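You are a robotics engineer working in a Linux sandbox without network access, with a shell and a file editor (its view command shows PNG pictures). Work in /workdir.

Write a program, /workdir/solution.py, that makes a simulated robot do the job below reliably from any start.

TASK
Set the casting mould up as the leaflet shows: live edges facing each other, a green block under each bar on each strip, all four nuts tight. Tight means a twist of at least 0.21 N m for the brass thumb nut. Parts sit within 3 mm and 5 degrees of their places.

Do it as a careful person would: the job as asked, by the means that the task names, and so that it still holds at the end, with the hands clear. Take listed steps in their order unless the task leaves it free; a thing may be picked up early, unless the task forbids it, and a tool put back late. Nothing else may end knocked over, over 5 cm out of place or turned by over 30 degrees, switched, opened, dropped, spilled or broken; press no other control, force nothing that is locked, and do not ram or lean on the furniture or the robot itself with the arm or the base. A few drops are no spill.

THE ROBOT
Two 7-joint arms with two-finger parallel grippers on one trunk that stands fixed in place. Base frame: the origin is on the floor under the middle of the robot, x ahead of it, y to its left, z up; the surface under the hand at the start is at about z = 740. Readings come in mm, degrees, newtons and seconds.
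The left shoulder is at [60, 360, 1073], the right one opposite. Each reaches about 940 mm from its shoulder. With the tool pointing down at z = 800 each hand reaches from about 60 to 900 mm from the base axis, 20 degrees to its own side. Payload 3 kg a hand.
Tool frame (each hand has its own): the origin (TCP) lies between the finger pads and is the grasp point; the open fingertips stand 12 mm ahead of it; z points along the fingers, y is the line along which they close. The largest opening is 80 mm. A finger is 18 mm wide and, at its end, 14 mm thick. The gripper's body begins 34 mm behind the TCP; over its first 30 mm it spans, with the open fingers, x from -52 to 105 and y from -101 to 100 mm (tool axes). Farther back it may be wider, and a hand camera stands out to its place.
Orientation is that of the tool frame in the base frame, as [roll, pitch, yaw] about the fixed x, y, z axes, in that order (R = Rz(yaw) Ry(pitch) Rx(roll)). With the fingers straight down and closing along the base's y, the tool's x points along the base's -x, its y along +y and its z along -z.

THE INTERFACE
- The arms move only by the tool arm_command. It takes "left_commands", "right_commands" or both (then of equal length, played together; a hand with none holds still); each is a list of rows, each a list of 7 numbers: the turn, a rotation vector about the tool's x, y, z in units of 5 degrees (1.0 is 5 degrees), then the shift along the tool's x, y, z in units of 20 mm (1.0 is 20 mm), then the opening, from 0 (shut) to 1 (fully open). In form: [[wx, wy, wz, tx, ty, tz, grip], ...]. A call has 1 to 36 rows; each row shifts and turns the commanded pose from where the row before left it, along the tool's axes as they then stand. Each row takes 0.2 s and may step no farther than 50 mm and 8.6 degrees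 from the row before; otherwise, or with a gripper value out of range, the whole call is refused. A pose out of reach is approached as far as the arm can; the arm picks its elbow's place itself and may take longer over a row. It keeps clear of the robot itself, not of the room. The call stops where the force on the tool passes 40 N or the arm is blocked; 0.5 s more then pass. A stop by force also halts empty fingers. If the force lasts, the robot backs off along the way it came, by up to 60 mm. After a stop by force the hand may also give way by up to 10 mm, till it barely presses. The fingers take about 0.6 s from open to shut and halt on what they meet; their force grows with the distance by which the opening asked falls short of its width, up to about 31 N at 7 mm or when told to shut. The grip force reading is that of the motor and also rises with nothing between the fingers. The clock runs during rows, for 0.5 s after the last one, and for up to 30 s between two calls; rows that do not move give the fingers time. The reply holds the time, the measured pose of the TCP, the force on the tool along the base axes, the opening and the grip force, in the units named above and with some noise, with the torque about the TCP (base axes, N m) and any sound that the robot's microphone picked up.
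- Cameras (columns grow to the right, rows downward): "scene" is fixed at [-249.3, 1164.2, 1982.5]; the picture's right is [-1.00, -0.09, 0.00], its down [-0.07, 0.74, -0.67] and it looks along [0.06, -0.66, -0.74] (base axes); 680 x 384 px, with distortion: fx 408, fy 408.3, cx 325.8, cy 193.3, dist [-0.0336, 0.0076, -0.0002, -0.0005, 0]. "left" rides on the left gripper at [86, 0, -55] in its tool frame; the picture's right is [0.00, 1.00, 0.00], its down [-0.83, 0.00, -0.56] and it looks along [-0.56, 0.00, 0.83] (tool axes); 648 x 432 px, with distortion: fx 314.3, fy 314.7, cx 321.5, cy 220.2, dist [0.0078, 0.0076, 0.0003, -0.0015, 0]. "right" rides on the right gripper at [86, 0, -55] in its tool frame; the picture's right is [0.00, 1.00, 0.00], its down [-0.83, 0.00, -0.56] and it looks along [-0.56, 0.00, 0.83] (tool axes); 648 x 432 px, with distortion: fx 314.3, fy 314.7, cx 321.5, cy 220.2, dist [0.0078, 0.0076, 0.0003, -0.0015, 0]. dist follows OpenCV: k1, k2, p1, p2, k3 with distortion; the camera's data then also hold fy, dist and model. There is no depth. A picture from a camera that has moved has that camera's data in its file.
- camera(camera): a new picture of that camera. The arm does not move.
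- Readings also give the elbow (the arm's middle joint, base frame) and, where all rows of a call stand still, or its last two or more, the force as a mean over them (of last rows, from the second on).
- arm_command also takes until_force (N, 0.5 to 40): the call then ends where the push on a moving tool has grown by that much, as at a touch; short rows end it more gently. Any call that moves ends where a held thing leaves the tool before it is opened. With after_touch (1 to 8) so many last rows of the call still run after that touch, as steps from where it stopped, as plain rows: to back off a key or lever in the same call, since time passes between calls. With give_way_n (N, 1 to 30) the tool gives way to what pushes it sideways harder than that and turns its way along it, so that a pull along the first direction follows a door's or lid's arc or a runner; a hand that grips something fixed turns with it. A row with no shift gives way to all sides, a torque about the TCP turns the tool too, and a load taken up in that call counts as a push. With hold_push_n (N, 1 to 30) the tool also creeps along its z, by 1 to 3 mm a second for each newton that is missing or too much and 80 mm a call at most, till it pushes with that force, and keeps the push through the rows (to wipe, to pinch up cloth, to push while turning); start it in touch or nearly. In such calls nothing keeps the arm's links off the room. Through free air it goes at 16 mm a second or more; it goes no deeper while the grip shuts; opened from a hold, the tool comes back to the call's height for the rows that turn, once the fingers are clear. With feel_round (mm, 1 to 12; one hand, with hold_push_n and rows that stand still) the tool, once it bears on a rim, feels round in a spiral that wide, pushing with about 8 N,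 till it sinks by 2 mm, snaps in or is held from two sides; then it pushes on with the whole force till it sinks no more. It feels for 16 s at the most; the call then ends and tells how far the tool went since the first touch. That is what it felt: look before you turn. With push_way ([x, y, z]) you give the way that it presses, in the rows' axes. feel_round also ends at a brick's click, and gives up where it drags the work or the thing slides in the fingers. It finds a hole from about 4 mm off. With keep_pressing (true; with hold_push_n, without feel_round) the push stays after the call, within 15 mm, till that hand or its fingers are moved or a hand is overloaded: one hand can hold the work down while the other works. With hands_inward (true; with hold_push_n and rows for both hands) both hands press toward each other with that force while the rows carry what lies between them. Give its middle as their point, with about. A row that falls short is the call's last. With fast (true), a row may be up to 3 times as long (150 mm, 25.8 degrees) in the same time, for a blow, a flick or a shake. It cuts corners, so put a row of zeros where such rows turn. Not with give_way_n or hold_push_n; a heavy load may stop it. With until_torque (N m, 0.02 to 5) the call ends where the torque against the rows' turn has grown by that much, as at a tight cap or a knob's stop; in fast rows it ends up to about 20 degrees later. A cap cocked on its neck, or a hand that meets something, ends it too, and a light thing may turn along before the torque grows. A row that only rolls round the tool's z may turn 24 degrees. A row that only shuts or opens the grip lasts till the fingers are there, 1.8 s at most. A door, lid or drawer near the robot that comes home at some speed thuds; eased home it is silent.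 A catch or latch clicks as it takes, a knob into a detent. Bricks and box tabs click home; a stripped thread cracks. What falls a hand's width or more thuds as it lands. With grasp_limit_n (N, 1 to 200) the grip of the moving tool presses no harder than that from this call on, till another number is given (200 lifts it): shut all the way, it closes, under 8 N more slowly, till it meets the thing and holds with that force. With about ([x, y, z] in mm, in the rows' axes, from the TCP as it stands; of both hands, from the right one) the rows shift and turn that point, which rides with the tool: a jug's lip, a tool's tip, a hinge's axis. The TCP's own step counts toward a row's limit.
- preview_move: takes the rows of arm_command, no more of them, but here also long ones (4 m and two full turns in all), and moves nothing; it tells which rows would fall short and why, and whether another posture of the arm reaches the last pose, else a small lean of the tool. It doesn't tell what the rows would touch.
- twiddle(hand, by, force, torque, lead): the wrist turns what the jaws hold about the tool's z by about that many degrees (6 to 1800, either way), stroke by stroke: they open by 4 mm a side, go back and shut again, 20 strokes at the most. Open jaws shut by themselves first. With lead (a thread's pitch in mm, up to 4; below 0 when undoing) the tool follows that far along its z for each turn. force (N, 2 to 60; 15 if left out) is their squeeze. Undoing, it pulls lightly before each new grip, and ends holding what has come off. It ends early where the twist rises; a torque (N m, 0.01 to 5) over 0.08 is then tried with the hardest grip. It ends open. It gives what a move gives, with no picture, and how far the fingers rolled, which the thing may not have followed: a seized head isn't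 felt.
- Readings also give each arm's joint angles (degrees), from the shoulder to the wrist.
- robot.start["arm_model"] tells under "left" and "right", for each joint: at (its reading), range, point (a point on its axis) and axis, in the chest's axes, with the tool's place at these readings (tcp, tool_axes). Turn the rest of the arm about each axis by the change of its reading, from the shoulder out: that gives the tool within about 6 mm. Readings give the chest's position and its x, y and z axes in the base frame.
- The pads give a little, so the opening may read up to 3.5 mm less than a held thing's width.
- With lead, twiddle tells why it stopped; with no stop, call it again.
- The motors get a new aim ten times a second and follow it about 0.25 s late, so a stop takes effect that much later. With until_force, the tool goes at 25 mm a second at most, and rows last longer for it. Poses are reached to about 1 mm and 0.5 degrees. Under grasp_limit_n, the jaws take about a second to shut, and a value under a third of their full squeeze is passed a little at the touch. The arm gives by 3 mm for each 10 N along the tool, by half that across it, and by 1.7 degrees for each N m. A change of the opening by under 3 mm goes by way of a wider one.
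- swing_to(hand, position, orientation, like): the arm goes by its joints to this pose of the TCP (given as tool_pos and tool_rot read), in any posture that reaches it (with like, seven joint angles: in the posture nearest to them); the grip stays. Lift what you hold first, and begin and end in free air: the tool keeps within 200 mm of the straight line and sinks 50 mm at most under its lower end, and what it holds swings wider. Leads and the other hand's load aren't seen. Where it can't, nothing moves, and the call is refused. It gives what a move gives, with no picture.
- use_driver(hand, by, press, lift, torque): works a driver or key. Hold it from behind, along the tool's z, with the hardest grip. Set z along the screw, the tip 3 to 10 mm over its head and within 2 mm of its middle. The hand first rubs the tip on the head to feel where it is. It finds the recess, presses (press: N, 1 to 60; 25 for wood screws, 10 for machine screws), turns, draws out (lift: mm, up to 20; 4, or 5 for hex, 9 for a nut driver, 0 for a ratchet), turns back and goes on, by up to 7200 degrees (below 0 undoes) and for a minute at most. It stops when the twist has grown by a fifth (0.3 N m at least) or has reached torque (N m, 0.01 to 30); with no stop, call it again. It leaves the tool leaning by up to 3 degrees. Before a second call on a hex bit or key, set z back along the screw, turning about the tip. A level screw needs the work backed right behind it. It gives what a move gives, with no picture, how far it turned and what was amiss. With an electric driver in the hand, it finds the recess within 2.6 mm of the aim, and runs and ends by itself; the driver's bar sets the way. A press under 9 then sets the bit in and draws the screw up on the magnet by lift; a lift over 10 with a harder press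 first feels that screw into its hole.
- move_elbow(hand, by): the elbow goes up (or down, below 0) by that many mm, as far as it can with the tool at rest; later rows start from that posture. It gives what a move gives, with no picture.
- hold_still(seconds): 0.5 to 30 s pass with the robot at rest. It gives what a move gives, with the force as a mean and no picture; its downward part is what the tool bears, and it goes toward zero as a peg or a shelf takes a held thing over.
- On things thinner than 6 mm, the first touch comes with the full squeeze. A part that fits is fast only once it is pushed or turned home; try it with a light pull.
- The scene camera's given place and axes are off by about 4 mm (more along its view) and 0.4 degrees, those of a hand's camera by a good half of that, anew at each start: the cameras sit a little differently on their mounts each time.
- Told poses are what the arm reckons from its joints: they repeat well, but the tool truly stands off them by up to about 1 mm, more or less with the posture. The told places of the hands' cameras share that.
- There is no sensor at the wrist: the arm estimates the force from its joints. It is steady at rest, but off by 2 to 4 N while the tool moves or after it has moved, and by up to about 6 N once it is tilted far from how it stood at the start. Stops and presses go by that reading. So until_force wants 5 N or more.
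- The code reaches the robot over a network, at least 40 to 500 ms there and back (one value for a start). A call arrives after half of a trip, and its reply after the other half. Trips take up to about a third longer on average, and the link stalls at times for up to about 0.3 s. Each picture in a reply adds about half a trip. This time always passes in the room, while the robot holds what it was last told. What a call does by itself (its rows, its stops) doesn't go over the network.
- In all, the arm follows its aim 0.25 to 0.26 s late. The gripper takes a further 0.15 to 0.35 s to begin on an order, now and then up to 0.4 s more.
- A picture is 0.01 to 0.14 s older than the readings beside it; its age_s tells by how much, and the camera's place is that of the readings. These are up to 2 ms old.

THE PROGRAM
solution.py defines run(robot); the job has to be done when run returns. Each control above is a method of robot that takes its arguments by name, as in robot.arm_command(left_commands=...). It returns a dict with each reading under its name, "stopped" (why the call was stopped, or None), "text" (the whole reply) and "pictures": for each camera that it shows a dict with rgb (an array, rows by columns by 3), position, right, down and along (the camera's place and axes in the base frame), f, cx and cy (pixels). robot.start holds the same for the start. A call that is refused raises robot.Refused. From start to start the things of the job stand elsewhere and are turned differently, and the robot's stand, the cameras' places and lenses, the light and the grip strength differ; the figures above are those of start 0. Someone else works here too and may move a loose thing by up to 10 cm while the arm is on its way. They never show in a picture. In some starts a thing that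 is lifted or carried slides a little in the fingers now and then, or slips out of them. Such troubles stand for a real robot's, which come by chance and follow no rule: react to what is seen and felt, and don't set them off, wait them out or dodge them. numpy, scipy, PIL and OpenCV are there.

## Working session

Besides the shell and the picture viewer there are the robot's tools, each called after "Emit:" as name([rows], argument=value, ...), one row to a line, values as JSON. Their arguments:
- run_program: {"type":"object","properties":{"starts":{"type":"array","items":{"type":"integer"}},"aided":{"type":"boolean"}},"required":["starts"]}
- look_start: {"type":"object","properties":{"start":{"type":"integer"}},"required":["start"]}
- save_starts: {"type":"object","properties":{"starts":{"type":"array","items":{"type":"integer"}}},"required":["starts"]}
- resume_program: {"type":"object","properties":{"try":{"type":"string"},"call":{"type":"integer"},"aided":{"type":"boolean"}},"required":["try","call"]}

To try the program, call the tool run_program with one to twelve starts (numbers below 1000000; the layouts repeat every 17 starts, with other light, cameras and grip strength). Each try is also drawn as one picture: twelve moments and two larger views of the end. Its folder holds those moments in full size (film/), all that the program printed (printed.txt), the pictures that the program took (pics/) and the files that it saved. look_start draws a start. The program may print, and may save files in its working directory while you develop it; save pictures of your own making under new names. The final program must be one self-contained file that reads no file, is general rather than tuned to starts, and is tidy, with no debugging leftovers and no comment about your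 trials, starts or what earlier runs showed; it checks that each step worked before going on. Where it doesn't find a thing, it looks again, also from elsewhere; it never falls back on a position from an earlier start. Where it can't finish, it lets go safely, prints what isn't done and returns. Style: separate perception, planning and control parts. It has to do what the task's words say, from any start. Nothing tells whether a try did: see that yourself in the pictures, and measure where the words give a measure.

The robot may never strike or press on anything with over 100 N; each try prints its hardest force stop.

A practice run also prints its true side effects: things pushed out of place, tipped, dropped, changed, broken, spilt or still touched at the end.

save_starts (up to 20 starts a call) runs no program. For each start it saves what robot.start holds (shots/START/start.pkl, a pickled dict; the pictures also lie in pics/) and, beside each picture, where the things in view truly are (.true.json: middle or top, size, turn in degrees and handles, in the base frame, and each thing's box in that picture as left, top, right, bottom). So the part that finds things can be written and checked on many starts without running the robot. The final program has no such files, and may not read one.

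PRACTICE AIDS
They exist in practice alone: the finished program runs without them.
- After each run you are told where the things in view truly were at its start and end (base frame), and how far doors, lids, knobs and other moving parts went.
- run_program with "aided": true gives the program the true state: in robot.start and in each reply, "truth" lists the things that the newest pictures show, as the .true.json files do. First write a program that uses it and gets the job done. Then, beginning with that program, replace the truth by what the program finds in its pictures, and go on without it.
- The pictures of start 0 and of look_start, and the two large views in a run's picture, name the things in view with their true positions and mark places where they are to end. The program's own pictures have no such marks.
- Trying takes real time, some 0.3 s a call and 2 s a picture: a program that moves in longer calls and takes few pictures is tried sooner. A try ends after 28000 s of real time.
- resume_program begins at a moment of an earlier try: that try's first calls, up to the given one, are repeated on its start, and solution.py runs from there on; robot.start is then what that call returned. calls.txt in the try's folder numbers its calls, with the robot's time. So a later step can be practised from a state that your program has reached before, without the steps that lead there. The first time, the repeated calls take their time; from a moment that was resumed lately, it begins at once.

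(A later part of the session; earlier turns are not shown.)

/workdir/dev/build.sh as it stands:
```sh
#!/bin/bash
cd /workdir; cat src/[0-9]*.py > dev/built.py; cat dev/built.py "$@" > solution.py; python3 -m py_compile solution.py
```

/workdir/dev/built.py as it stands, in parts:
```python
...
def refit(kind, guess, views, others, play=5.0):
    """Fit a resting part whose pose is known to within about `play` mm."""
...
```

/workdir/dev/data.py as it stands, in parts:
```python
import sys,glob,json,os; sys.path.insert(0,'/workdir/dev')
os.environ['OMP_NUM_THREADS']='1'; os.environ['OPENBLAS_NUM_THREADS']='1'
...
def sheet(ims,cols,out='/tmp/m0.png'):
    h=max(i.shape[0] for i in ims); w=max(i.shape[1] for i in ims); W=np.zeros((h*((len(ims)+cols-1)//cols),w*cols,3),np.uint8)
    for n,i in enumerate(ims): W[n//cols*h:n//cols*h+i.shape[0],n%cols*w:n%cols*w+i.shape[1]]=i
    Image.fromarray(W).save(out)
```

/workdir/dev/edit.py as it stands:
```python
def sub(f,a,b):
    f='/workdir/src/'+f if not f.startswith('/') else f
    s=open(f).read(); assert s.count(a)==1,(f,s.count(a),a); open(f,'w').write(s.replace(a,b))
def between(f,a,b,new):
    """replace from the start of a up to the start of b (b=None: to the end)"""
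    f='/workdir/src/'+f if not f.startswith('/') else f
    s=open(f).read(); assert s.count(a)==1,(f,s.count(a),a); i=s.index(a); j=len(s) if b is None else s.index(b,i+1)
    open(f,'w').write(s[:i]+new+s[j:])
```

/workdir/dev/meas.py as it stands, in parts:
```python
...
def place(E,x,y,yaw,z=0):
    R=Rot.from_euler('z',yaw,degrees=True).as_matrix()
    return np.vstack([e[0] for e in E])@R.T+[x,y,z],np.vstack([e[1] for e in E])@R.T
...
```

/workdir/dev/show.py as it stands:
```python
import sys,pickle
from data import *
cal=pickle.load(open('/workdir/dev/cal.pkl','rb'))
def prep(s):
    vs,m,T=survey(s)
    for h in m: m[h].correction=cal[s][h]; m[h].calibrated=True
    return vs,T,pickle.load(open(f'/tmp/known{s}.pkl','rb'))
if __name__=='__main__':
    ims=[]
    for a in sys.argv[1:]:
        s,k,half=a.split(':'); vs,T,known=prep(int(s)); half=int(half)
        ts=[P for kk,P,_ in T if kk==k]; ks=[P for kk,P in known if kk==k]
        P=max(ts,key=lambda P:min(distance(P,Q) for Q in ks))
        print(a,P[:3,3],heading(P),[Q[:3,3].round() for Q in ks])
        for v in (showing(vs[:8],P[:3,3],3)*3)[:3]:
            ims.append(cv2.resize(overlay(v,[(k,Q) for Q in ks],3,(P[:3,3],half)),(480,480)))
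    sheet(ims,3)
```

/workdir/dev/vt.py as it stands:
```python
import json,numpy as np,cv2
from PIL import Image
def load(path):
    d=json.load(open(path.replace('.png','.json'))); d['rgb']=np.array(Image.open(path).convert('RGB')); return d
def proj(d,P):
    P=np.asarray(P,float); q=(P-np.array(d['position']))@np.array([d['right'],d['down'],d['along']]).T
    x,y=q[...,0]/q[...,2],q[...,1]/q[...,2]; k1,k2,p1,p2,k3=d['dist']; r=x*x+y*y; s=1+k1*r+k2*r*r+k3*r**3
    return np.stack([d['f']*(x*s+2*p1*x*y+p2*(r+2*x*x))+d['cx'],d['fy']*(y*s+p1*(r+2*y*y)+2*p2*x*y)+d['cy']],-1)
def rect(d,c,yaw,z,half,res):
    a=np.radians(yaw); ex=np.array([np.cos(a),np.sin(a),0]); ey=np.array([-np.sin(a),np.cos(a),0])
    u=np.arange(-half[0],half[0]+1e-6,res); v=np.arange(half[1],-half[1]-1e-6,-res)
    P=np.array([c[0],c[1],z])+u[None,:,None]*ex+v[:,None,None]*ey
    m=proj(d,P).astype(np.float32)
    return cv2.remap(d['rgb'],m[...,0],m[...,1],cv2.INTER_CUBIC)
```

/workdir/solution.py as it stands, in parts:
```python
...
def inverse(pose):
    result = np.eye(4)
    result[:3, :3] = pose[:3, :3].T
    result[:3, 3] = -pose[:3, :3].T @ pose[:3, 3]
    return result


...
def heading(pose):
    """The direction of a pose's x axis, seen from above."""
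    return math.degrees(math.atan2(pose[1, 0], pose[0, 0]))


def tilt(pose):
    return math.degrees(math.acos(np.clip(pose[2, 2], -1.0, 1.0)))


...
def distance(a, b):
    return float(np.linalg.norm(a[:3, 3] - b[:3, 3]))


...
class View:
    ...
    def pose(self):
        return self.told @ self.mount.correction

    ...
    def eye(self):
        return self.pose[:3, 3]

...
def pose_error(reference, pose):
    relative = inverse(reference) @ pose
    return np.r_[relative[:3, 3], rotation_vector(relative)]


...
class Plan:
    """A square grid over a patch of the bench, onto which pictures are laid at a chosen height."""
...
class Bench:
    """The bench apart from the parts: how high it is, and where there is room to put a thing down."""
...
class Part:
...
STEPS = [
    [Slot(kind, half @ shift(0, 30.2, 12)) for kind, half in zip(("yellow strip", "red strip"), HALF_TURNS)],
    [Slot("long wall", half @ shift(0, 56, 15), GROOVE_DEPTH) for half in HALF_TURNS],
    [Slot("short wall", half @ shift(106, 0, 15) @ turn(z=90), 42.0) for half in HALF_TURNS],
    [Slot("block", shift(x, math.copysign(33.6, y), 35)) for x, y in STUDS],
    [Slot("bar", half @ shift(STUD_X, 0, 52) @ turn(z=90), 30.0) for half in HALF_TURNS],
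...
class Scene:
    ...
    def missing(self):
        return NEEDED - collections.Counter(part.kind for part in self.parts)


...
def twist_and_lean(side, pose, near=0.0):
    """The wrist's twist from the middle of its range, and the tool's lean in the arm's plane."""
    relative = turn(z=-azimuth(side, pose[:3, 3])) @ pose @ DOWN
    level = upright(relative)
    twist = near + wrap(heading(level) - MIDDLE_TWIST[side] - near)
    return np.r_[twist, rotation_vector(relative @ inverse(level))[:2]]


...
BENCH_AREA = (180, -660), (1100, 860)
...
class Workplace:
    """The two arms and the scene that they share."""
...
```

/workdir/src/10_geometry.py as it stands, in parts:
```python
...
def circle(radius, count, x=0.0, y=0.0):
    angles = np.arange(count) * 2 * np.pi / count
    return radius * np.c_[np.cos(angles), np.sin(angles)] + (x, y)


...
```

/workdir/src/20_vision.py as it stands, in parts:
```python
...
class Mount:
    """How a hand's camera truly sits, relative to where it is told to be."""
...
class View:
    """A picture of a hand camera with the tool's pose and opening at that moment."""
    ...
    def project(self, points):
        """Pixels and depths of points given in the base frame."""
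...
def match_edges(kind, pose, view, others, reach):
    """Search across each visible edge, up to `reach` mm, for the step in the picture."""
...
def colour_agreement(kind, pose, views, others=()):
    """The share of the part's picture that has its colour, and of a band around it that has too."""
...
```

```bash
cd /workdir && cat > dev/log.py <<'E'

# ---- development logging ----
import time as _time, traceback as _tb, pickle as _pk, zlib as _zl, base64 as _b64
np.set_printoptions(precision=1,suppress=True,linewidth=220)
MOST_TROUBLES=6
_S={'t':0.0,'n':0,'text':'','truth':None,'fits':[],'joints':[],'state':None}
_KN={'brass thumb nut':'nut','hold-down bar':'bar','long mould wall':'long wall','short mould wall':'short wall','mould base':'base','pressure block':'block','red live-edge strip':'red strip','yellow live-edge strip':'yellow strip'}
def _p(*a): print(f"[{_S['n']}|{_S['t']:.0f}]",*a,flush=True)
class _Robot:
    def __init__(s,r): s._r=r; s.start=r.start; s.Refused=r.Refused
    def __getattr__(s,name):
        def call(**k):
            o=getattr(s._r,name)(**k); _S['n']+=1; _S['t']=o.get('t',_S['t']); _S['text']=o.get('text','')
            if name=='camera': _S['truth']=o.get('truth')
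            if 'heard' in _S['text']: _p('HEARD',[l for l in _S['text'].split('\n') if 'heard' in l])
            if name=='preview_move' and 'every row is in reach' not in _S['text']: _p('PREVIEW',_S['text'][:250])
            if name=='swing_to': _p('SWING',k['hand'],o.get(k['hand']+'_joint angles'))
            if name=='arm_command':
                h='left' if 'left_commands' in k else 'right'
                _S['joints'].append((_S['n'],h,o[h+'_tool_pos'],o[h+'_tool_rot'],o[h+'_joint angles']))
                if 'out of reach' in _S['text']: _p('SHORT',[l[50:220] for l in _S['text'].split('\n') if 'out of reach' in l],o[h+'_joint angles'])
                if o.get('stopped') and not ('until_force' in k or 'until_torque' in k): _p('STOP',o['stopped'])
            return o
        return call
def _wrap(owner,name,after):
    f=owner[name] if isinstance(owner,dict) else getattr(owner,name)
    def g(*a,**k):
        pre=after(None,a,k,True) ; r=f(*a,**k); after(r,a,k,pre); return r
    if isinstance(owner,dict): owner[name]=g
    else: setattr(owner,name,g)
def _post(fn): return lambda r,a,k,pre: None if pre is True else fn(r,*a,**k)
def _ps(P): return f"{P[:3,3]} h{heading(P):.1f} t{tilt(P):.1f}"
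def _true(kind,P,frame=None):
    c=[t for t in _S['truth'] or [] if _KN.get(t['name'])==kind]
    if not c: return ''
    t=min(c,key=lambda t:np.linalg.norm(t['centre']-P[:3,3])); d=P[:3,3]-t['centre']
    if kind=='base': d[2]+=29
    if frame is not None: d=frame[:3,:3].T@d
    return f" ERR{d} t{t['tilt']}"
def _keep(what,kind,g,views,others,r):
    _S['fits'].append(dict(n=_S['n'],what=what,kind=kind,guess=g,others=list(others),fit=r and r.pose,score=r and r.score,truth=_S['truth'],
        views=[dict(told=v.told,tool=v.tool,opening=v.opening,correction=v.mount.correction) for v in views]))
_G=globals()
def _confirm(r,kind,g,v,o):
    _keep('confirm',kind,g,v,o,r)
    if not r or not _S.get('inspecting'): _p(' confirm',kind,'NONE '+_ps(g) if r is None else f"{_ps(r.pose)} s{r.score:.2f} d{pose_error(g,r.pose)}"+_true(kind,r.pose))
_wrap(_G,'confirm',_post(_confirm))
def _held(r,kind,g,v,o):
    _keep('held',kind,g,[v],o,r)
    _p(' held',kind,f"s{r.score:.2f} n{r.count} d(tool){pose_error(v.tool,r.pose)[:3]-pose_error(v.tool,g)[:3]} rot{pose_error(g,r.pose)[3:]} in tool {(inverse(v.tool)@r.pose)[:3,3]}"+_true(kind,r.pose,v.tool))
_wrap(_G,'fit_held',_post(_held))
_wrap(Workplace,'inspect',lambda r,a,k,pre:_S.update(inspecting=pre is True))
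_wrap(_G,'sits_right',_post(lambda r,B,p:_p(' sits',p.kind,r,(inverse(B)@p.pose)[:3,3],f"h{heading(inverse(B)@p.pose):.1f} t{tilt(p.pose):.1f}")))
_wrap(_G,'plan_next',_post(lambda r,*a:r and _p('plan',r.part.kind,_ps(r.part.pose),r.side,f"c{r.cost:.0f} hold{r.hold.pose[:3,3]} p{r.hold.pitch:.0f} tw{twist_and_lean(r.side,r.grasp)} ->",'slot' if r.goal.slot else 'STAGE',r.goal.pose[:3,3])))
_wrap(Scene,'move_base',lambda r,a,k,pre: a[0].base.copy() if pre is True else distance(pre,a[1])>0.7 and _p(' base',_ps(a[1]),'d',pose_error(pre,a[1])[[0,1,2,5]],_true('base',a[1])))
_wrap(Workplace,'calibrate',_post(lambda r,s,arm:_p('cal',arm.side,r,_ps(s.scene.base),pose_error(np.eye(4),arm.mount.correction))))
_wrap(Workplace,'find_missing',_post(lambda r,s,*a,**k:_p('missing',dict(s.scene.missing()))))
_wrap(Arm,'lower',_post(lambda r,s,g,**k:_p(f'  lower gap {r:.1f} xy',(s.pose-g)[:2,3],'F',s.force,'T',s.torque*10,(s.stopped or '')[:18])))
_wrap(Arm,'press_along',_post(lambda r,s,g,f:_p('  press',(s.pose-g)[:3,3],'F',s.force,'T',s.torque*10,(s.stopped or '')[:60])))
_wrap(Arm,'roll',_post(lambda r,s,a,**k:k and _p(f'  roll {a:.0f} tw {s.twist:.0f} z {s.pose[2,3]:.1f} w {s.width:.1f} F',s.force,f'Tz {s.torque[2]:.2f}',(s.stopped or '')[:70])))
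_wrap(Arm,'close',_post(lambda r,s,*a:_p(f'  close w {s.width:.1f} F',s.force,f'Tz {s.torque[2]:.2f}')))
_SLOTS=[s for st in STEPS for s in st]
def _dump(job):
    sc=job.scene; b=dict(vars(sc.bench)); b['plan']=(sc.bench.plan.cell,)
    st=dict(base=sc.base,bench=b,parts=[(p.kind,p.pose,p.slot and _SLOTS.index(p.slot),p.tight) for p in sc.parts],n=_S['n'],
        arms={h:(a.aim,a.grip,a.mount.correction) for h,a in job.place.arms.items()})
    open(f"state_{_S['n']:04d}.bin",'wb').write(_zl.compress(_pk.dumps(st)))
    open('fits.pkl','wb').write(_pk.dumps((_S['fits'],_S['joints'])))
_wrap(Job,'advance',lambda r,a,k,pre:_dump(a[0]) if pre is True else None)
def _restore(place):
    st=_pk.loads(_zl.decompress(_b64.b64decode(_S['state']))); sc=place.scene; sc.base=st['base']; _S['n']=st['n']
    sc.bench=Bench.__new__(Bench); vars(sc.bench).update(st['bench']); sc.bench.plan=Plan(*BENCH_AREA,st['bench']['plan'][0])
    sc.parts=[Part(k,P,None if i is None else _SLOTS[i],t) for k,P,i,t in st['parts']]
    for h,(aim,grip,c) in st['arms'].items():
        a=place.arms[h]; a.aim,a.grip=aim,grip; a.mount.correction=c; a.mount.calibrated=True
_run=run
def run(robot):
    if _S['state']: Workplace.explore=_restore
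    try: _run(_Robot(robot))
    except Exception: print(_tb.format_exc()[-1500:])
    open('fits.pkl','wb').write(_pk.dumps((_S['fits'],_S['joints'])))
    _p('END')
    print('\n'*30)
E
cat > dev/resume.sh <<'E'
#!/bin/bash
# usage: resume.sh TRY CALL [extra.py]  -> solution.py that restores the dumped state
cd /workdir; f=$(printf "runs/$1/state_%04d.bin" $2); echo "_S['state']='$(base64 -w0 $f)'" > /tmp/state.py; dev/build.sh dev/log.py /tmp/state.py $3; ls -la solution.py
E
chmod +x dev/resume.sh; dev/build.sh dev/log.py; sed -i 's/    print(CAMERA.round(2))\n//' dev/tplan.py; time python3 dev/tplan.py | cut -c1-190
```

```text
[[  0.    -0.83  -0.56  86.  ]
 [  1.     0.     0.     0.  ]
 [  0.    -0.56   0.83 -55.  ]
 [  0.     0.     0.     1.  ]]
== 1 base [535.04 -28.3  758.  ] -90
== 2 base [635.77  -5.79 758.  ] -93
  red strip    [ 617. -221.  761.] t0 right hold [-22.   0.  14.] p0 c 4+6+3 play 10 [-62.  -0.  -0.] [11. -0.  0.]  3.4s
== 3 base [529.29  27.39 758.  ] -89
  red strip    [ 541. -178.  761.] t0 left  hold [-8.  1.  5.] p0 c 4+4+2 play 16 [93.  0.  0.] [-6.  0.  0.]  4.1s
  nut          [382. 465. 753.] t54 left  hold [ 5.  0. 12.] p30 c 4+14+20 play 16 [-55. -24.   4.] [-36.  30.   5.] STAGE [ 476. -208.  756.] t0 2.3s
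== 4 base [823.33   0.4  758.  ] -90
  red strip    [665. -57. 752.] t0 right hold [-22.   0.   5.] p0 c 0+17+48 play 16 [-150.   -0.    0.] [43.  0.  0.] STAGE [ 696. -320.  761.] t0 51.2s
  red strip    [ 696. -320.  761.] t0 right hold [20.  3. 10.] p24 c 9+18+17 play 16 [40. 24. -2.] [ 17.  21. -11.]  5.2s
  NO PLAN [('yellow strip', array([ 841., -297.,  761.]), 0)] 36.8s
  NO PLAN [('long wall', array([892., 216., 770.]), 0)] 11.9s
  short wall   [725. 315. 770.] t0 left  hold [ 0.  0. 23.] p0 c 0+3+16 play 16 [49.  0. -0.] [-15.   0.   0.] STAGE [680.   0. 761.] t0 4.7s
  block        [ 825. -234.  761.] t3 right hold [-7.  0. 12.] p30 c 6+14+14 play 16 [-54.  -5. -30.] [-44.   1. -30.]  1.8s
  block        [ 754. -233.  760.] t1 right hold [10.  0. 10.] p45 c 6+22+30 play 16 [ 56. -44.  -9.] [130.  -4. -45.]  0.9s
  NO PLAN [('bar', array([ 842., -424.,  755.]), 0)] 12.4s
  NO PLAN [('nut', array([722., 368., 757.]), 3), ('nut', array([842., 292., 757.]), 2)] 5.5s
== 5 base [568.8  131.38 758.  ] -73
  red strip    [590. -79. 761.] t0 left  hold [8. 2. 5.] p0 c 3+7+2 play 16 [85.  0. -0.] [-2.  0.  0.]  4.7s
  nut          [389. 471. 749.] t13 left  hold [ 3.  0. 13.] p15 c 3+9+14 play 16 [17.  1.  2.] [20.  6. 14.] STAGE [ 568. -108.  756.] t0 2.0s
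== 6 base [435.53  72.78 758.  ] -22
  red strip    [ 477. -137.  761.] t0 right hold [-8.  1.  5.] p0 c 3+3+3 play 16 [-79.   0.   0.] [66.  0. -0.]  3.9s
  nut          [274. 438. 748.] t3 left  hold [2. 0. 8.] p15 c 1+8+14 play 16 [47. -1. 15.] [13.  8. 13.] STAGE [ 384. -160.  756.] t0 4.3s
  nut          [407. 255. 751.] t33 left  hold [-5.  0. 12.] p30 c 4+3+19 play 16 [-42.   3.   0.] [-77. -25.  16.] STAGE [ 384. -160.  756.] t0 1.8s
== 7 base [529.66  82.09 758.  ] -13
  red strip    [ 477. -109.  761.] t0 right hold [-8.  1.  5.] p0 c 3+3+4 play 16 [-67.  -0.  -0.] [81. -0. -0.]  4.3s
  yellow strip [ 590. -198.  761.] t0 left  hold [-22.   2.  14.] p0 c 4+12+3 play 16 [-89.   0.   0.] [60.  0. -0.]  3.7s
== 8 base [518.2   33.79 758.  ] -86
  red strip    [ 590. -177.  761.] t0 left  hold [8. 2. 5.] p0 c 3+8+2 play 16 [91.  0. -0.] [-4. -0. -0.]  3.9s
  block        [ 384. -354.  751.] t2 right hold [ 0.  0. 10.] p0 c 0+2+3 play 16 [-46.   0.   0.] [-79.  -0.  -0.]  3.1s
  block        [ 381. -215.  752.] t90 right hold [-7.  0.  7.] p45 c 2+17+32 play 16 [-71.  20.  40.] [60. 17.  5.] STAGE [672.  -4. 755.] t27 5.7s
== 9 base [552.89 177.81 758.  ] -92
  red strip    [590. -27. 761.] t0 right hold [-22.   0.  14.] p0 c 4+5+3 play 16 [104.   0.   0.] [-5.  0. -0.]  4.5s
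== 10 base [485.27 192.46 758.  ] -92
  red strip    [490. -29. 761.] t0 right hold [-22.   0.  14.] p0 c 4+4+3 play 16 [99.  0.  0.] [-11.  -0.   0.]  3.4s
  long wall    [273. 429. 761.] t0 right hold [24.  0. 23.] p0 c 0+8+10 play 16 [-29.   0.  -0.] [-83.   0.   0.] STAGE [448. -80. 770.] t0 13.6s
== 11 base [457.51  98.91 758.  ] -91
  red strip    [ 490. -128.  761.] t0 right hold [-22.   0.  14.] p0 c 4+5+3 play 16 [108.   0.   0.] [-6.  0. -0.]  3.6s
  long wall    [602. 105. 761.] t0 right hold [-24.   0.  23.] p0 c 0+26+10 play 16 [ 6. -4. -5.] [-82.   0.   0.] STAGE [456. -76. 761.] t0 13.1s
== 12 base [474.84  31.05 758.  ] -90
  red strip    [ 490. -178.  761.] t0 left  hold [-8.  1.  5.] p0 c 4+4+2 play 16 [96.  0. -0.] [-4.  0.  0.]  3.4s
  nut          [296.  54. 748.] t7 right hold [ 5.  0. 12.] p30 c 4+12+17 play 16 [ 23. -21.   8.] [-23. -11.  28.] STAGE [ 424. -208.  756.] t0 2.7s
== 13 base [493.72  40.6  758.  ] -83
  red strip    [ 543. -181.  761.] t0 left  hold [8. 2. 5.] p0 c 3+8+2 play 16 [94.  0.  0.] [1. 0. 0.]  4.3s
  block        [332. -29. 751.] t2 left  hold [ 0.  0. 10.] p0 c 0+2+3 play 16 [-35.  -0.  -0.] [87.  0.  0.]  4.5s
  block        [ 325. -290.  751.] t1 left  hold [ 0.  0. 10.] p0 c 0+4+3 play 16 [-45.  -0.  -0.] [82.  0.  0.]  3.7s
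  block        [ 327. -166.  752.] t90 right hold [-7.  0.  7.] p45 c 2+17+26 play 16 [-78.  24.  37.] [-42.   1. -18.] STAGE [ 492. -208.  764.] t27 5.6s
  nut          [660. 221. 751.] t37 left  hold [-3.  0. 13.] p15 c 3+11+13 play 16 [ 73. -10.  20.] [ 53.   2. -15.] STAGE [ 492. -212.  756.] t0 1.9s
== 14 base [588.75  22.35 758.  ] -90
  red strip    [ 590. -177.  761.] t0 left  hold [8. 2. 5.] p0 c 3+8+3 play 16 [91.  0.  0.] [-12.   0.  -0.]  5.4s
  yellow strip [ 590. -247.  761.] t0 right hold [-8.  3. 14.] p0 c 8+9+3 play 16 [-56.   0.   0.] [10.  0. -0.]  3.2s
  block        [ 373. -367.  761.] t89 left  hold [9. 0. 5.] p60 c 3+16+32 play 16 [ 22. -12. -29.] [-19.  41.  20.] STAGE [436. -52. 754.] t14 3.1s
  nut          [648. 207. 749.] t16 left  hold [-3.  0. 13.] p15 c 3+6+12 play 16 [-29.   1.   0.] [ 54.   2. -15.] STAGE [436. 132. 748.] t0 2.7s
== 15 base [582.43 -77.93 758.  ] -93
  red strip    [ 590. -279.  761.] t0 right hold [-22.   0.  14.] p0 c 4+8+3 play 16 [127.   0.   0.] [14.  0. -0.]  3.3s
  nut          [408. 173. 760.] t40 right hold [ 5.  0. 12.] p30 c 4+7+17 play 16 [-89.  -7.  -7.] [-51.   3.  30.] STAGE [ 532. -308.  756.] t0 6.4s
  nut          [692. 100. 754.] t86 left  hold [-9.  0.  8.] p60 c 5+13+33 play 16 [-32.  25.   6.] [ 55.   6. -33.] STAGE [ 532. -308.  759.] t27 2.9s
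== 16 base [587.95  80.33 758.  ] -93
  red strip    [ 590. -127.  761.] t0 right hold [-22.   0.  14.] p0 c 4+6+3 play 16 [112.   0.   0.] [ 2.  0. -0.]  5.2s
  yellow strip [ 590. -196.  761.] t0 right hold [-8.  3.  5.] p0 c 4+9+4 play 16 [-62.   0.   0.] [ 4.  0. -0.]  3.1s
real	3m34.442s
user	7m1.899s
sys	0m0.752s
```

Emit:
run_program(starts=[1,2,3,9], aided=true)

```text
start 1: the program ran to its end; ended at 77 s after 54 calls; force stops 0; side effects: none; picture: runs/021_start1/film.png
truly, at the start (base frame, mm): mould base middle [532.0, -27.0, 787.0], turned -90.0 degrees; long mould wall middle [500.0, 195.0, 770.0], turned -180.0 degrees; short mould wall middle [425.0, 315.0, 770.0], turned -180.0 degrees; red live-edge strip middle [493.0, -248.0, 761.0], turned 174.0 degrees; hold-down bar middle [525.0, -354.0, 755.0], turned -13.0 degrees; long mould wall middle [519.0, 377.0, 770.0], turned 93.0 degrees; short mould wall middle [316.0, 358.0, 761.0], turned -77.0 degrees; yellow live-edge strip middle [329.0, -355.0, 752.0], turned -90.0 degrees; hold-down bar middle [540.0, -425.0, 755.0], turned -180.0 degrees; pressure block middle [393.0, -360.0, 760.0], turned 153.0 degrees; pressure block middle [340.0, -108.0, 751.0], turned 161.0 degrees; pressure block middle [393.0, -147.0, 751.0], turned -178.0 degrees; pressure block middle [358.0, 6.0, 751.0], turned 153.0 degrees; brass thumb nut middle [321.0, 227.0, 747.0], turned 146.0 degrees; brass thumb nut middle [632.0, 442.0, 747.0], turned -95.0 degrees; brass thumb nut middle [706.0, 277.0, 747.0], turned -45.0 degrees
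truly, at the end (base frame, mm): mould base middle [532.0, -27.0, 787.0], turned -90.0 degrees; long mould wall middle [500.0, 195.0, 770.0], turned -180.0 degrees; short mould wall middle [425.0, 315.0, 770.0], turned -180.0 degrees; red live-edge strip middle [493.0, -248.0, 761.0], turned 174.0 degrees; hold-down bar middle [525.0, -354.0, 755.0], turned -13.0 degrees; long mould wall middle [519.0, 377.0, 770.0], turned 93.0 degrees; short mould wall middle [316.0, 358.0, 761.0], turned -77.0 degrees; yellow live-edge strip middle [329.0, -355.0, 752.0], turned -90.0 degrees; hold-down bar middle [540.0, -425.0, 755.0], turned -180.0 degrees; pressure block middle [393.0, -360.0, 760.0], turned 153.0 degrees; pressure block middle [340.0, -108.0, 751.0], turned 161.0 degrees; pressure block middle [393.0, -147.0, 751.0], turned -178.0 degrees; pressure block middle [358.0, 6.0, 751.0], turned 153.0 degrees; brass thumb nut middle [321.0, 227.0, 747.0], turned 146.0 degrees; brass thumb nut middle [632.0, 442.0, 747.0], turned -95.0 degrees; brass thumb nut middle [706.0, 277.0, 747.0], turned -45.0 degrees
[37|38] cal right True [531.9 -26.9 757. ] h-89.9 t0.1 [-1.3 -3.2  1.9  0.1  0.3 -0.2]
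[48|54] cal left True [531.6 -28.1 758.1] h-89.9 t0.1 [-1.7  2.7 -1.7  0.1  0.3 -0.1]
[48|54] missing {'nut': 1}
[52|75] PREVIEW left hand would fall short: row 2 (row 2: the arm is stretched; short by 17.0 mm and 1.0 degrees; no clear posture reaches the last pose from here; it does with the tool turned by [20.0, -21.0, -6.0] degrees about the base axes)
the left arm has no way to its goal
Not done, still to be placed: yellow strip, red strip, long wall, long wall, short wall, short wall, block, block, block, block, bar, bar, nut, nut, nut, nut
[54|77] END

start 2: the program did not end by itself; ended at 19147 s after 14061 calls; force stops 0; side effects: none; picture: runs/021_start2/film.png
truly, at the start (base frame, mm): mould base middle [635.0, -6.0, 787.0], turned -92.0 degrees; long mould wall middle [600.0, 195.0, 770.0], turned -180.0 degrees; short mould wall middle [481.0, 423.0, 768.0], turned 107.0 degrees; red live-edge strip middle [617.0, -221.0, 761.0], turned -3.0 degrees; hold-down bar middle [639.0, -350.0, 755.0], turned -180.0 degrees; long mould wall middle [600.0, 255.0, 770.0], turned 0.0 degrees; short mould wall middle [604.0, 360.0, 770.0], turned 126.0 degrees; yellow live-edge strip middle [639.0, -282.0, 761.0], turned -180.0 degrees; hold-down bar middle [639.0, -408.0, 755.0], turned -180.0 degrees; pressure block middle [458.0, 13.0, 751.0], turned -125.0 degrees; pressure block middle [413.0, -445.0, 751.0], turned 125.0 degrees; brass thumb nut middle [543.0, 500.0, 747.0], turned 175.0 degrees; brass thumb nut middle [426.0, 177.0, 747.0], turned -69.0 degrees; brass thumb nut middle [426.0, 302.0, 747.0], turned -93.0 degrees; brass thumb nut middle [398.0, 367.0, 747.0], turned 52.0 degrees; timber parts board middle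 [599.0, -309.0, 744.0], turned -90.0 degrees
truly, at the end (base frame, mm): mould base middle [635.0, -6.0, 787.0], turned -92.0 degrees; long mould wall middle [579.0, -4.0, 773.0], turned 88.0 degrees; short mould wall middle [630.0, -113.0, 773.0], turned 178.0 degrees; red live-edge strip middle [605.0, -5.0, 770.0], turned 88.0 degrees; hold-down bar middle [639.0, -350.0, 755.0], turned -180.0 degrees; long mould wall middle [690.0, -9.0, 773.0], turned -92.0 degrees; short mould wall middle [639.0, 100.0, 773.0], turned 177.0 degrees; yellow live-edge strip middle [664.0, -7.0, 770.0], turned -92.0 degrees; hold-down bar middle [639.0, -408.0, 755.0], turned -180.0 degrees; pressure block middle [602.0, 50.0, 793.0], turned -158.0 degrees; pressure block middle [670.0, 46.0, 793.0], turned -15.0 degrees; pressure block middle [598.0, -59.0, 793.0], turned 99.0 degrees; pressure block middle [664.0, -61.0, 793.0], turned 44.0 degrees; brass thumb nut middle [543.0, 500.0, 747.0], turned 175.0 degrees; brass thumb nut middle [426.0, 177.0, 747.0], turned -69.0 degrees; brass thumb nut middle [426.0, 302.0, 747.0], turned -93.0 degrees
block [664.4 -61.1 792.2] h45.5 t1.1 right c7 hold[ 0.  0. 10.] p0 tw[-70.8  -0.   -0. ] -> slot [666.5 -62.4 792.7]
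[13918|18951]  confirm block NONE [664.4 -61.1 792.2] h45.5 t1.1
a block is not where it was
[13927|18962] missing {}
[13927|18962] plan block [664.7 -61.3 792. ] h0.0 t0.9 right c7 hold[ 0.  0. 10.] p0 tw[-71.3  -0.   -0. ] -> slot [666.6 -62.4 792.6]
[13933|18972]  confirm block NONE [664.7 -61.3 792. ] h0.0 t0.9
a block is not where it was
[13942|18983] missing {}
[13942|18983] plan block [664.7 -61.4 792.2] h-0.0 t2.1 right c7 hold[ 0.  0. 10.] p0 tw[-71.3  -0.   -0. ] -> slot [666.5 -62.5 792.7]
[13948|18993]  confirm block NONE [664.7 -61.4 792.2] h-0.0 t2.1
a block is not where it was
[13957|19004] missing {}
[13957|19004] plan block [664.6 -61.2 792.2] h-179.4 t1.4 right c7 hold[ 0.  0. 10.] p0 tw[-70.7  -0.   -0. ] -> slot [666.4 -62.4 792.7]
[13963|19013]  confirm block NONE [664.6 -61.2 792.2] h-179.4 t1.4
a block is not where it was
[13972|19024] missing {}
[13972|19024] plan block [664.7 -61.3 792.2] h-0.0 t1.0 right c7 hold[ 0.  0. 10.] p0 tw[-71.3  -0.   -0. ] -> slot [666.5 -62.5 792.8]
[13978|19034]  confirm block NONE [664.7 -61.3 792.2] h-0.0 t1.0
a block is not where it was
[13987|19044] missing {}
[13987|19044] plan block [664.6 -61.3 792.2] h-179.7 t1.2 right c7 hold[ 0.  0. 10.] p0 tw[-71.   0.   0.] -> slot [666.5 -62.4 792.7]
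[13993|19054]  confirm block NONE [664.6 -61.3 792.2] h-179.7 t1.2
a block is not where it was
[14002|19065] missing {}
[14002|19065] plan block [664.7 -61.3 792.2] h-0.0 t1.2 right c7 hold[ 0.  0. 10.] p0 tw[-71.3   0.    0. ] -> slot [666.5 -62.4 792.6]
[14008|19075]  confirm block NONE [664.7 -61.3 792.2] h-0.0 t1.2
a block is not where it was
[14017|19085] missing {}
[14017|19085] plan block [664.7 -61.2 792.1] h-179.7 t0.7 right c7 hold[ 0.  0. 10.] p0 tw[-71.   0.   0.] -> slot [666.6 -62.4 792.7]
[14023|19095]  confirm block NONE [664.7 -61.2 792.1] h-179.7 t0.7
a block is not where it was
[14032|19106] missing {}
[14032|19106] plan block [664.7 -61.4 792.2] h-0.0 t1.0 right c7 hold[ 0.  0. 10.] p0 tw[-71.3   0.    0. ] -> slot [666.6 -62.6 792.8]
[14038|19116]  confirm block NONE [664.7 -61.4 792.2] h-0.0 t1.0
a block is not where it was
[14047|19126] missing {}
[14047|19126] plan block [664.7 -61.2 792.2] h-0.0 t0.9 right c7 hold[ 0.  0. 10.] p0 tw[-71.3  -0.   -0. ] -> slot [666.6 -62.4 792.9]
[14053|19136]  confirm block NONE [664.7 -61.2 792.2] h-0.0 t0.9
a block is not where it was

start 3: the program ran to its end; ended at 726 s after 573 calls; force stops 0; side effects: none; picture: runs/021_start3/film.png
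truly, at the start (base frame, mm): mould base middle [528.0, 27.0, 787.0], turned -89.0 degrees; long mould wall middle [500.0, 245.0, 770.0], turned -180.0 degrees; short mould wall middle [356.0, 107.0, 761.0], turned 165.0 degrees; red live-edge strip middle [540.0, -178.0, 761.0], turned -180.0 degrees; hold-down bar middle [540.0, -317.0, 755.0], turned -180.0 degrees; long mould wall middle [500.0, 305.0, 770.0], turned 0.0 degrees; short mould wall middle [317.0, 381.0, 761.0], turned -87.0 degrees; yellow live-edge strip middle [532.0, -264.0, 761.0], turned -3.0 degrees; hold-down bar middle [540.0, -375.0, 755.0], turned -180.0 degrees; pressure block middle [341.0, 35.0, 751.0], turned -86.0 degrees; pressure block middle [396.0, -118.0, 751.0], turned -89.0 degrees; pressure block middle [355.0, -242.0, 760.0], turned -160.0 degrees; pressure block middle [334.0, -14.0, 751.0], turned -82.0 degrees; brass thumb nut middle [381.0, 463.0, 752.0], turned -119.0 degrees; brass thumb nut middle [709.0, 434.0, 747.0], turned -128.0 degrees; brass thumb nut middle [587.0, 411.0, 756.0], turned -143.0 degrees
truly, at the end (base frame, mm): mould base middle [528.0, 27.0, 787.0], turned -89.0 degrees; long mould wall middle [471.0, 26.0, 773.0], turned 91.0 degrees; short mould wall middle [527.0, 134.0, 773.0], turned -179.0 degrees; red live-edge strip middle [498.0, 27.0, 770.0], turned 91.0 degrees; hold-down bar middle [540.0, -317.0, 755.0], turned -180.0 degrees; long mould wall middle [584.0, 29.0, 773.0], turned -89.0 degrees; short mould wall middle [531.0, -79.0, 773.0], turned -179.0 degrees; yellow live-edge strip middle [558.0, 28.0, 770.0], turned -89.0 degrees; hold-down bar middle [540.0, -375.0, 755.0], turned -180.0 degrees; pressure block middle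 [492.0, 82.0, 793.0], turned 5.0 degrees; pressure block middle [562.0, -27.0, 793.0], turned -155.0 degrees; pressure block middle [495.0, -28.0, 793.0], turned 137.0 degrees; pressure block middle [560.0, 82.0, 793.0], turned 9.0 degrees; brass thumb nut middle [381.0, 463.0, 752.0], turned -119.0 degrees; brass thumb nut middle [709.0, 434.0, 747.0], turned -128.0 degrees; brass thumb nut middle [587.0, 411.0, 756.0], turned -143.0 degrees
plan block [560.3  83.4 792.6] h1.3 t0.0 left c6 hold[ 0.  0. 10.] p0 tw[75.2  0.  -0. ] -> slot [560.5  82.9 792.6]
[379|515]  confirm block NONE [560.3  83.4 792.6] h1.3 t0.0
a block is not where it was
[388|525]  base [528.3  28.4 757.4] h-88.8 t0.1 d [-1.2  0.1 -0.1 -0.1]  ERR[ 0.3  1.4 -0.6] t0
[388|525] missing {'block': 1}
[414|552] missing {'block': 1}
[421|565] SWING left [-2.0, -6.4, -33.0, 126.5, -4.4, 59.0, -32.6]
[422|565] PREVIEW left hand would fall short: row 2 (row 2: the arm is stretched; short by 12.0 mm and 1.0 degrees; no clear posture reaches the last pose from here; it does with the tool turned by [20.0, -21.0, -6.0] degrees about the base axes)
the left arm has no way to its goal
[422|565] plan block [562.7 -26.6 792.6] h1.3 t0.0 right c7 hold[ 0.  0. 10.] p0 tw[-77.3  -0.   -0. ] -> slot [562.9 -25.9 792.5]
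[430|575]  confirm block NONE [562.7 -26.6 792.6] h1.3 t0.0
a block is not where it was
[439|584]  base [528.   27.3 757.6] h-88.7 t0.1 d [ 1.1 -0.3  0.2  0.1]  ERR[ 0.   0.3 -0.4] t0
[439|584] missing {'block': 2}
[467|615] missing {'block': 2}
[473|624] PREVIEW left hand would fall short: row 2 (row 2: the arm is stretched; short by 16.0 mm and 1.0 degrees; no clear posture reaches the last pose from here; it does with the tool turned by [20.0, -21.0, -6.0] degrees about the base axes)
the left arm has no way to its goal
[499|647] missing {'block': 2}
[505|656] PREVIEW left hand would fall short: row 2 (row 2: the arm is stretched; short by 17.0 mm and 1.0 degrees; no clear posture reaches the last pose from here; it does with the tool turned by [20.0, -21.0, -6.0] degrees about the base axes)
the left arm has no way to its goal
[531|678] missing {'block': 2}
[537|687] PREVIEW left hand would fall short: row 2 (row 2: the arm is stretched; short by 16.0 mm and 0.0 degrees; no clear posture reaches the last pose from here; it does with the tool turned by [20.0, -21.0, -6.0] degrees about the base axes)
the left arm has no way to its goal
[563|710] missing {'block': 2}
[570|724] SWING left [-2.8, -6.6, -32.3, 126.7, -4.2, 59.0, -32.8]
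[571|724] PREVIEW left hand would fall short: row 2 (row 2: the arm is stretched; short by 12.0 mm and 1.0 degrees; no clear posture reaches the last pose from here; it does with the tool turned by [20.0, -21.0, -6.0] degrees about the base axes)
the left arm has no way to its goal
Not done, still to be placed: block, block, bar, bar, nut, nut, nut, nut
[573|726] END

start 9: the program ran to its end; ended at 726 s after 562 calls; force stops 0; side effects: none; picture: runs/021_start9/film.png
truly, at the start (base frame, mm): mould base middle [553.0, 175.0, 787.0], turned -92.0 degrees; long mould wall middle [550.0, 395.0, 770.0], turned -180.0 degrees; short mould wall middle [618.0, 663.0, 761.0], turned -107.0 degrees; red live-edge strip middle [590.0, -28.0, 761.0], turned -180.0 degrees; hold-down bar middle [590.0, -167.0, 755.0], turned -180.0 degrees; long mould wall middle [550.0, 455.0, 770.0], turned 0.0 degrees; short mould wall middle [692.0, 495.0, 770.0], turned 4.0 degrees; yellow live-edge strip middle [590.0, -98.0, 761.0], turned -180.0 degrees; hold-down bar middle [590.0, -225.0, 755.0], turned -180.0 degrees; pressure block middle [410.0, -120.0, 760.0], turned 129.0 degrees; pressure block middle [405.0, 76.0, 751.0], turned -103.0 degrees; pressure block middle [381.0, -184.0, 751.0], turned 140.0 degrees; pressure block middle [355.0, 52.0, 751.0], turned 94.0 degrees; brass thumb nut middle [519.0, 677.0, 747.0], turned -141.0 degrees; brass thumb nut middle [394.0, 357.0, 749.0], turned 1.0 degrees; brass thumb nut middle [652.0, 554.0, 756.0], turned 158.0 degrees
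truly, at the end (base frame, mm): mould base middle [553.0, 175.0, 787.0], turned -92.0 degrees; long mould wall middle [497.0, 177.0, 773.0], turned 88.0 degrees; short mould wall middle [549.0, 70.0, 773.0], turned 178.0 degrees; red live-edge strip middle [523.0, 176.0, 770.0], turned 88.0 degrees; hold-down bar middle [590.0, -167.0, 755.0], turned -180.0 degrees; long mould wall middle [609.0, 174.0, 773.0], turned -92.0 degrees; short mould wall middle [556.0, 282.0, 773.0], turned -2.0 degrees; yellow live-edge strip middle [583.0, 174.0, 770.0], turned -92.0 degrees; hold-down bar middle [590.0, -225.0, 755.0], turned -180.0 degrees; pressure block middle [587.0, 229.0, 793.0], turned -142.0 degrees; pressure block middle [517.0, 121.0, 793.0], turned -15.0 degrees; pressure block middle [584.0, 120.0, 793.0], turned 138.0 degrees; pressure block middle [520.0, 231.0, 793.0], turned -178.0 degrees; brass thumb nut middle [519.0, 677.0, 747.0], turned -141.0 degrees; brass thumb nut middle [394.0, 357.0, 749.0], turned 1.0 degrees; brass thumb nut middle [652.0, 554.0, 756.0], turned 158.0 degrees
92.7] h-1.6 t2.2 left c6 hold[ 0.  0. 10.] p0 tw[71.  0. -0.] -> slot [517.9 120.6 793. ]
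[389|536]   lower gap -0.3 xy [-0.3 -0. ] F [-0.7  2.   1. ] T [-2.8  1.7  1.4] 
[390|537]   close w 23.0 F [-0.7  2.2  0.7] Tz 0.12
[394|540]  held block s0.78 n23 d(tool)[-0.8 -0.6  0. ] rot[-0.2  1.9 -0. ] in tool [-1.1 -0.6  9.7] ERR[-1.3 -1.   0.2] t0
[396|541]  held block s0.43 n19 d(tool)[ 0.   0.1 -0.3] rot[0.1 0.4 0. ] in tool [-1.1 -0.5  9.4] ERR[-1.1 -0.8  0.5] t2
[398|545]   lower gap 1.2 xy [ 0.1 -0.5] F [-1.   1.3  2.4] T [-3.1 -0.3  0.1] stopped in row 9 (
[400|548] plan block [587.9 230.2 793.1] h-1.6 t0.0 left c6 hold[ 0.  0. 10.] p0 tw[57.2  0.  -0. ] -> slot [588.6 228.2 793. ]
[406|554]  confirm block NONE [587.9 230.2 793.1] h-1.6 t0.0
a block is not where it was
[415|564] missing {'block': 1}
[441|592] missing {'block': 1}
[447|600] PREVIEW left hand would fall short: row 2 (row 2: the arm is stretched; short by 16.0 mm and 1.0 degrees; no clear posture reaches the last pose from here; it does with the tool turned by [20.0, -21.0, -6.0] degrees about the base axes)
the left arm has no way to its goal
[447|600] plan block [584.9 120.3 793.1] h-1.6 t0.0 left c6 hold[ 0.  0. 10.] p0 tw[68.  0. -0.] -> slot [588.2 228.5 793.1]
[453|608]  confirm block NONE [584.9 120.3 793.1] h-1.6 t0.0
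a block is not where it was
[462|618] missing {'block': 2}
[488|647] missing {'block': 2}
[494|655] PREVIEW left hand would fall short: row 2 (row 2: the arm is stretched; short by 17.0 mm and 0.0 degrees; no clear posture reaches the last pose from here; it does with the tool turned by [20.0, -21.0, -6.0] degrees about the base axes)
the left arm has no way to its goal
[520|679] missing {'block': 2}
[527|691] SWING left [-2.1, -6.3, -33.0, 126.4, -4.0, 59.0, -33.0]
[528|691] PREVIEW left hand would fall short: row 2 (row 2: the arm is stretched; short by 12.0 mm and 1.0 degrees; no clear posture reaches the last pose from here; it does with the tool turned by [20.0, -21.0, -6.0] degrees about the base axes)
the left arm has no way to its goal
[554|715] missing {'block': 2}
[560|723] PREVIEW left hand would fall short: row 2 (row 2: the arm is stretched; short by 17.0 mm and 1.0 degrees; no clear posture reaches the last pose from here; it does with the tool turned by [20.0, -21.0, -6.0] degrees about the base axes)
the left arm has no way to its goal
Not done, still to be placed: block, block, bar, bar, nut, nut, nut, nut
[562|725] END
```

```bash
cd /workdir; du -sh runs/021_start2; rm -f runs/021_start2/state_[1-9]*.bin; ls runs/021_start2/pics | awk -F_ '$1+0>900' | sed 's|^|runs/021_start2/pics/|' | xargs rm -f; ls runs/021_start2/ | grep state | tail -40 | tr '\n' ' '; for s in 2 3 9; do echo == $s; grep -m12 "sits block\|doesn't sit\|inspect" runs/021_start$s/printed.txt | cut -c1-150;  done; grep -n -m3 "confirm block NONE" runs/021_start[239]/printed.txt | cut -c1-150
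```

```text
1.9G	runs/021_start2
state_0412.bin state_0427.bin state_0442.bin state_0457.bin state_0472.bin state_0487.bin state_0502.bin state_0517.bin state_0532.bin state_0547.bin state_0562.bin state_0577.bin state_0592.bin state_0607.bin state_0622.bin state_0637.bin state_0652.bin state_0667.bin state_0682.bin state_0697.bin state_0712.bin state_0727.bin state_0742.bin state_0757.bin state_0772.bin state_0787.bin state_0802.bin state_0817.bin state_0832.bin state_0847.bin state_0862.bin state_0877.bin state_0892.bin state_0907.bin state_0922.bin state_0937.bin state_0952.bin state_0967.bin state_0982.bin state_0997.bin == 2
a block doesn't sit right
a block doesn't sit right
a block doesn't sit right
a block doesn't sit right
== 3
a red strip doesn't sit right
a block doesn't sit right
a block doesn't sit right
a block doesn't sit right
a block doesn't sit right
== 9
a short wall doesn't sit right
a short wall doesn't sit right
a short wall doesn't sit right
a block doesn't sit right
a block doesn't sit right
a block doesn't sit right
a block doesn't sit right
runs/021_start2/printed.txt:99:[291|398]  confirm block NONE [599.1 -60.2 792.5] h-2.5 t0.0
runs/021_start2/printed.txt:101:[291|398]  confirm block NONE [671.   46.8 792.6] h-2.5 t0.0
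runs/021_start2/printed.txt:103:[291|398]  confirm block NONE [603.9  49.7 792.6] h-2.5 t0.0
runs/021_start3/printed.txt:128:[327|438]  confirm block NONE [562.7 -26.6 792.6] h1.3 t0.0
runs/021_start3/printed.txt:130:[327|438]  confirm block NONE [560.3  83.4 792.6] h1.3 t0.0
runs/021_start3/printed.txt:132:[327|438]  confirm block NONE [495.5 -28.1 792.4] h1.3 t0.0
runs/021_start9/printed.txt:132:[358|488]  confirm block NONE [587.9 230.2 793.1] h-1.6 t0.0
runs/021_start9/printed.txt:134:[358|488]  confirm block NONE [520.7 232.1 793. ] h-1.6 t0.0
runs/021_start9/printed.txt:136:[358|488]  confirm block NONE [584.9 120.3 793.1] h-1.6 t0.0
```

```bash
cd /workdir && python3 - <<'E'
import sys; sys.path.insert(0,'/workdir/dev')
from edit import *
L='/workdir/dev/log.py'
sub(L,"            o=getattr(s._r,name)(**k); _S['n']+=1;","            if _S['n']>_CAP[0] or _S['t']>_CAP[1]: raise RuntimeError('dev cap')\n            o=getattr(s._r,name)(**k); _S['n']+=1;")
sub(L,"MOST_TROUBLES=6\n","MOST_TROUBLES=5\n_CAP=[1100,1500]\n")
sub(L,"    print('\\n'*30)\n","    print(' '*1900)\n")
E
cat > dev/fits.py <<'E'
from data import *
import pickle
def records(run):
    fits,joints=pickle.load(open(f'/workdir/runs/{run}/fits.pkl','rb'))
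    files=[f for f in sorted(glob.glob(f'/workdir/runs/{run}/pics/*.json')) if 'scene' not in f and 'true' not in f and os.path.exists(f[:-5]+'.png')]
    pos=np.array([json.load(open(f))['position'] for f in files]); num=np.array([int(os.path.basename(f).split('_')[0]) for f in files])
    def views(r):
        out=[]
        for v in r['views']:
            d=np.linalg.norm(pos-v['told'][:3,3],axis=1); c=np.where(d<0.01)[0]
            if not len(c): return None
            i=c[np.argmin(np.abs(num[c]-1.36*r['n']))]
            w=View(load(files[i][:-5]+'.png'),v['tool'],v['opening'],Mount(v['correction'],True)); w.file=files[i]; out.append(w)
        return out
    return fits,views,joints
E
cat > dev/t6.py <<'E'
from fits import *
ims=[]
for run,n in (('021_start2',291),('021_start3',327),('021_start9',358)):
    F,V,_=records(run)
    for r in [r for r in F if r['n']==n and r['kind']=='block'][:2]:
        vs=V(r); f=refit('block',r['guess'],vs,r['others'],3.0); print(run,f.score,f.support,f.count,colour_agreement('block',f.pose,vs,r['others']),pose_error(r['guess'],f.pose))
        for v in vs:
            im=cv2.resize(v.pixels,None,fx=5,fy=5,interpolation=cv2.INTER_CUBIC); m=match_edges('block',f.pose,v,r['others'],1.0)
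            if m:
                for u,w in zip(m.pixels,m.weights): cv2.circle(im,(int((u[0]+.5)*5),int((u[1]+.5)*5)),2,(255,int(255*w),255*(w<.15).item()),-1)
            u=v.project(f.pose[:3,3])[0]*5; ims.append(cv2.getRectSubPix(im,(330,330),(float(u[0]),float(u[1]))))
sheet(ims,4)
E
dev/build.sh dev/log.py; python3 dev/t6.py
```

```text
021_start2 0.24286321773621194 0.8289855072463768 68 (np.float64(0.0929643710454305), np.float64(0.0)) [ 0.16  0.56 -0.34 -0.95 -0.02 -0.  ]
021_start2 0.14670658682634727 0.7335329341317364 58 (np.float64(0.0), np.float64(0.0)) [ 0.03 -0.49 -0.73  0.55 -2.14 -0.  ]
021_start3 0.18828124999999998 0.9414062499999999 59 (np.float64(0.0), np.float64(0.0)) [ 0.26 -0.05 -1.02 -1.05 -2.37  0.  ]
021_start3 0.16975308641975306 0.8487654320987653 67 (np.float64(0.0), np.float64(0.0)) [-0.18 -0.83 -0.19  1.72 -1.35 -0.  ]
021_start9 0.15587392550143264 0.7793696275071632 67 (np.float64(0.0), np.float64(0.0)) [-1.16  0.42 -0.78  2.49 -0.56 -0.  ]
021_start9 0.17985611510791366 0.8992805755395683 87 (np.float64(0.0), np.float64(0.0)) [-0.45  0.11 -0.42  1.29 -0.8  -0.  ]
```

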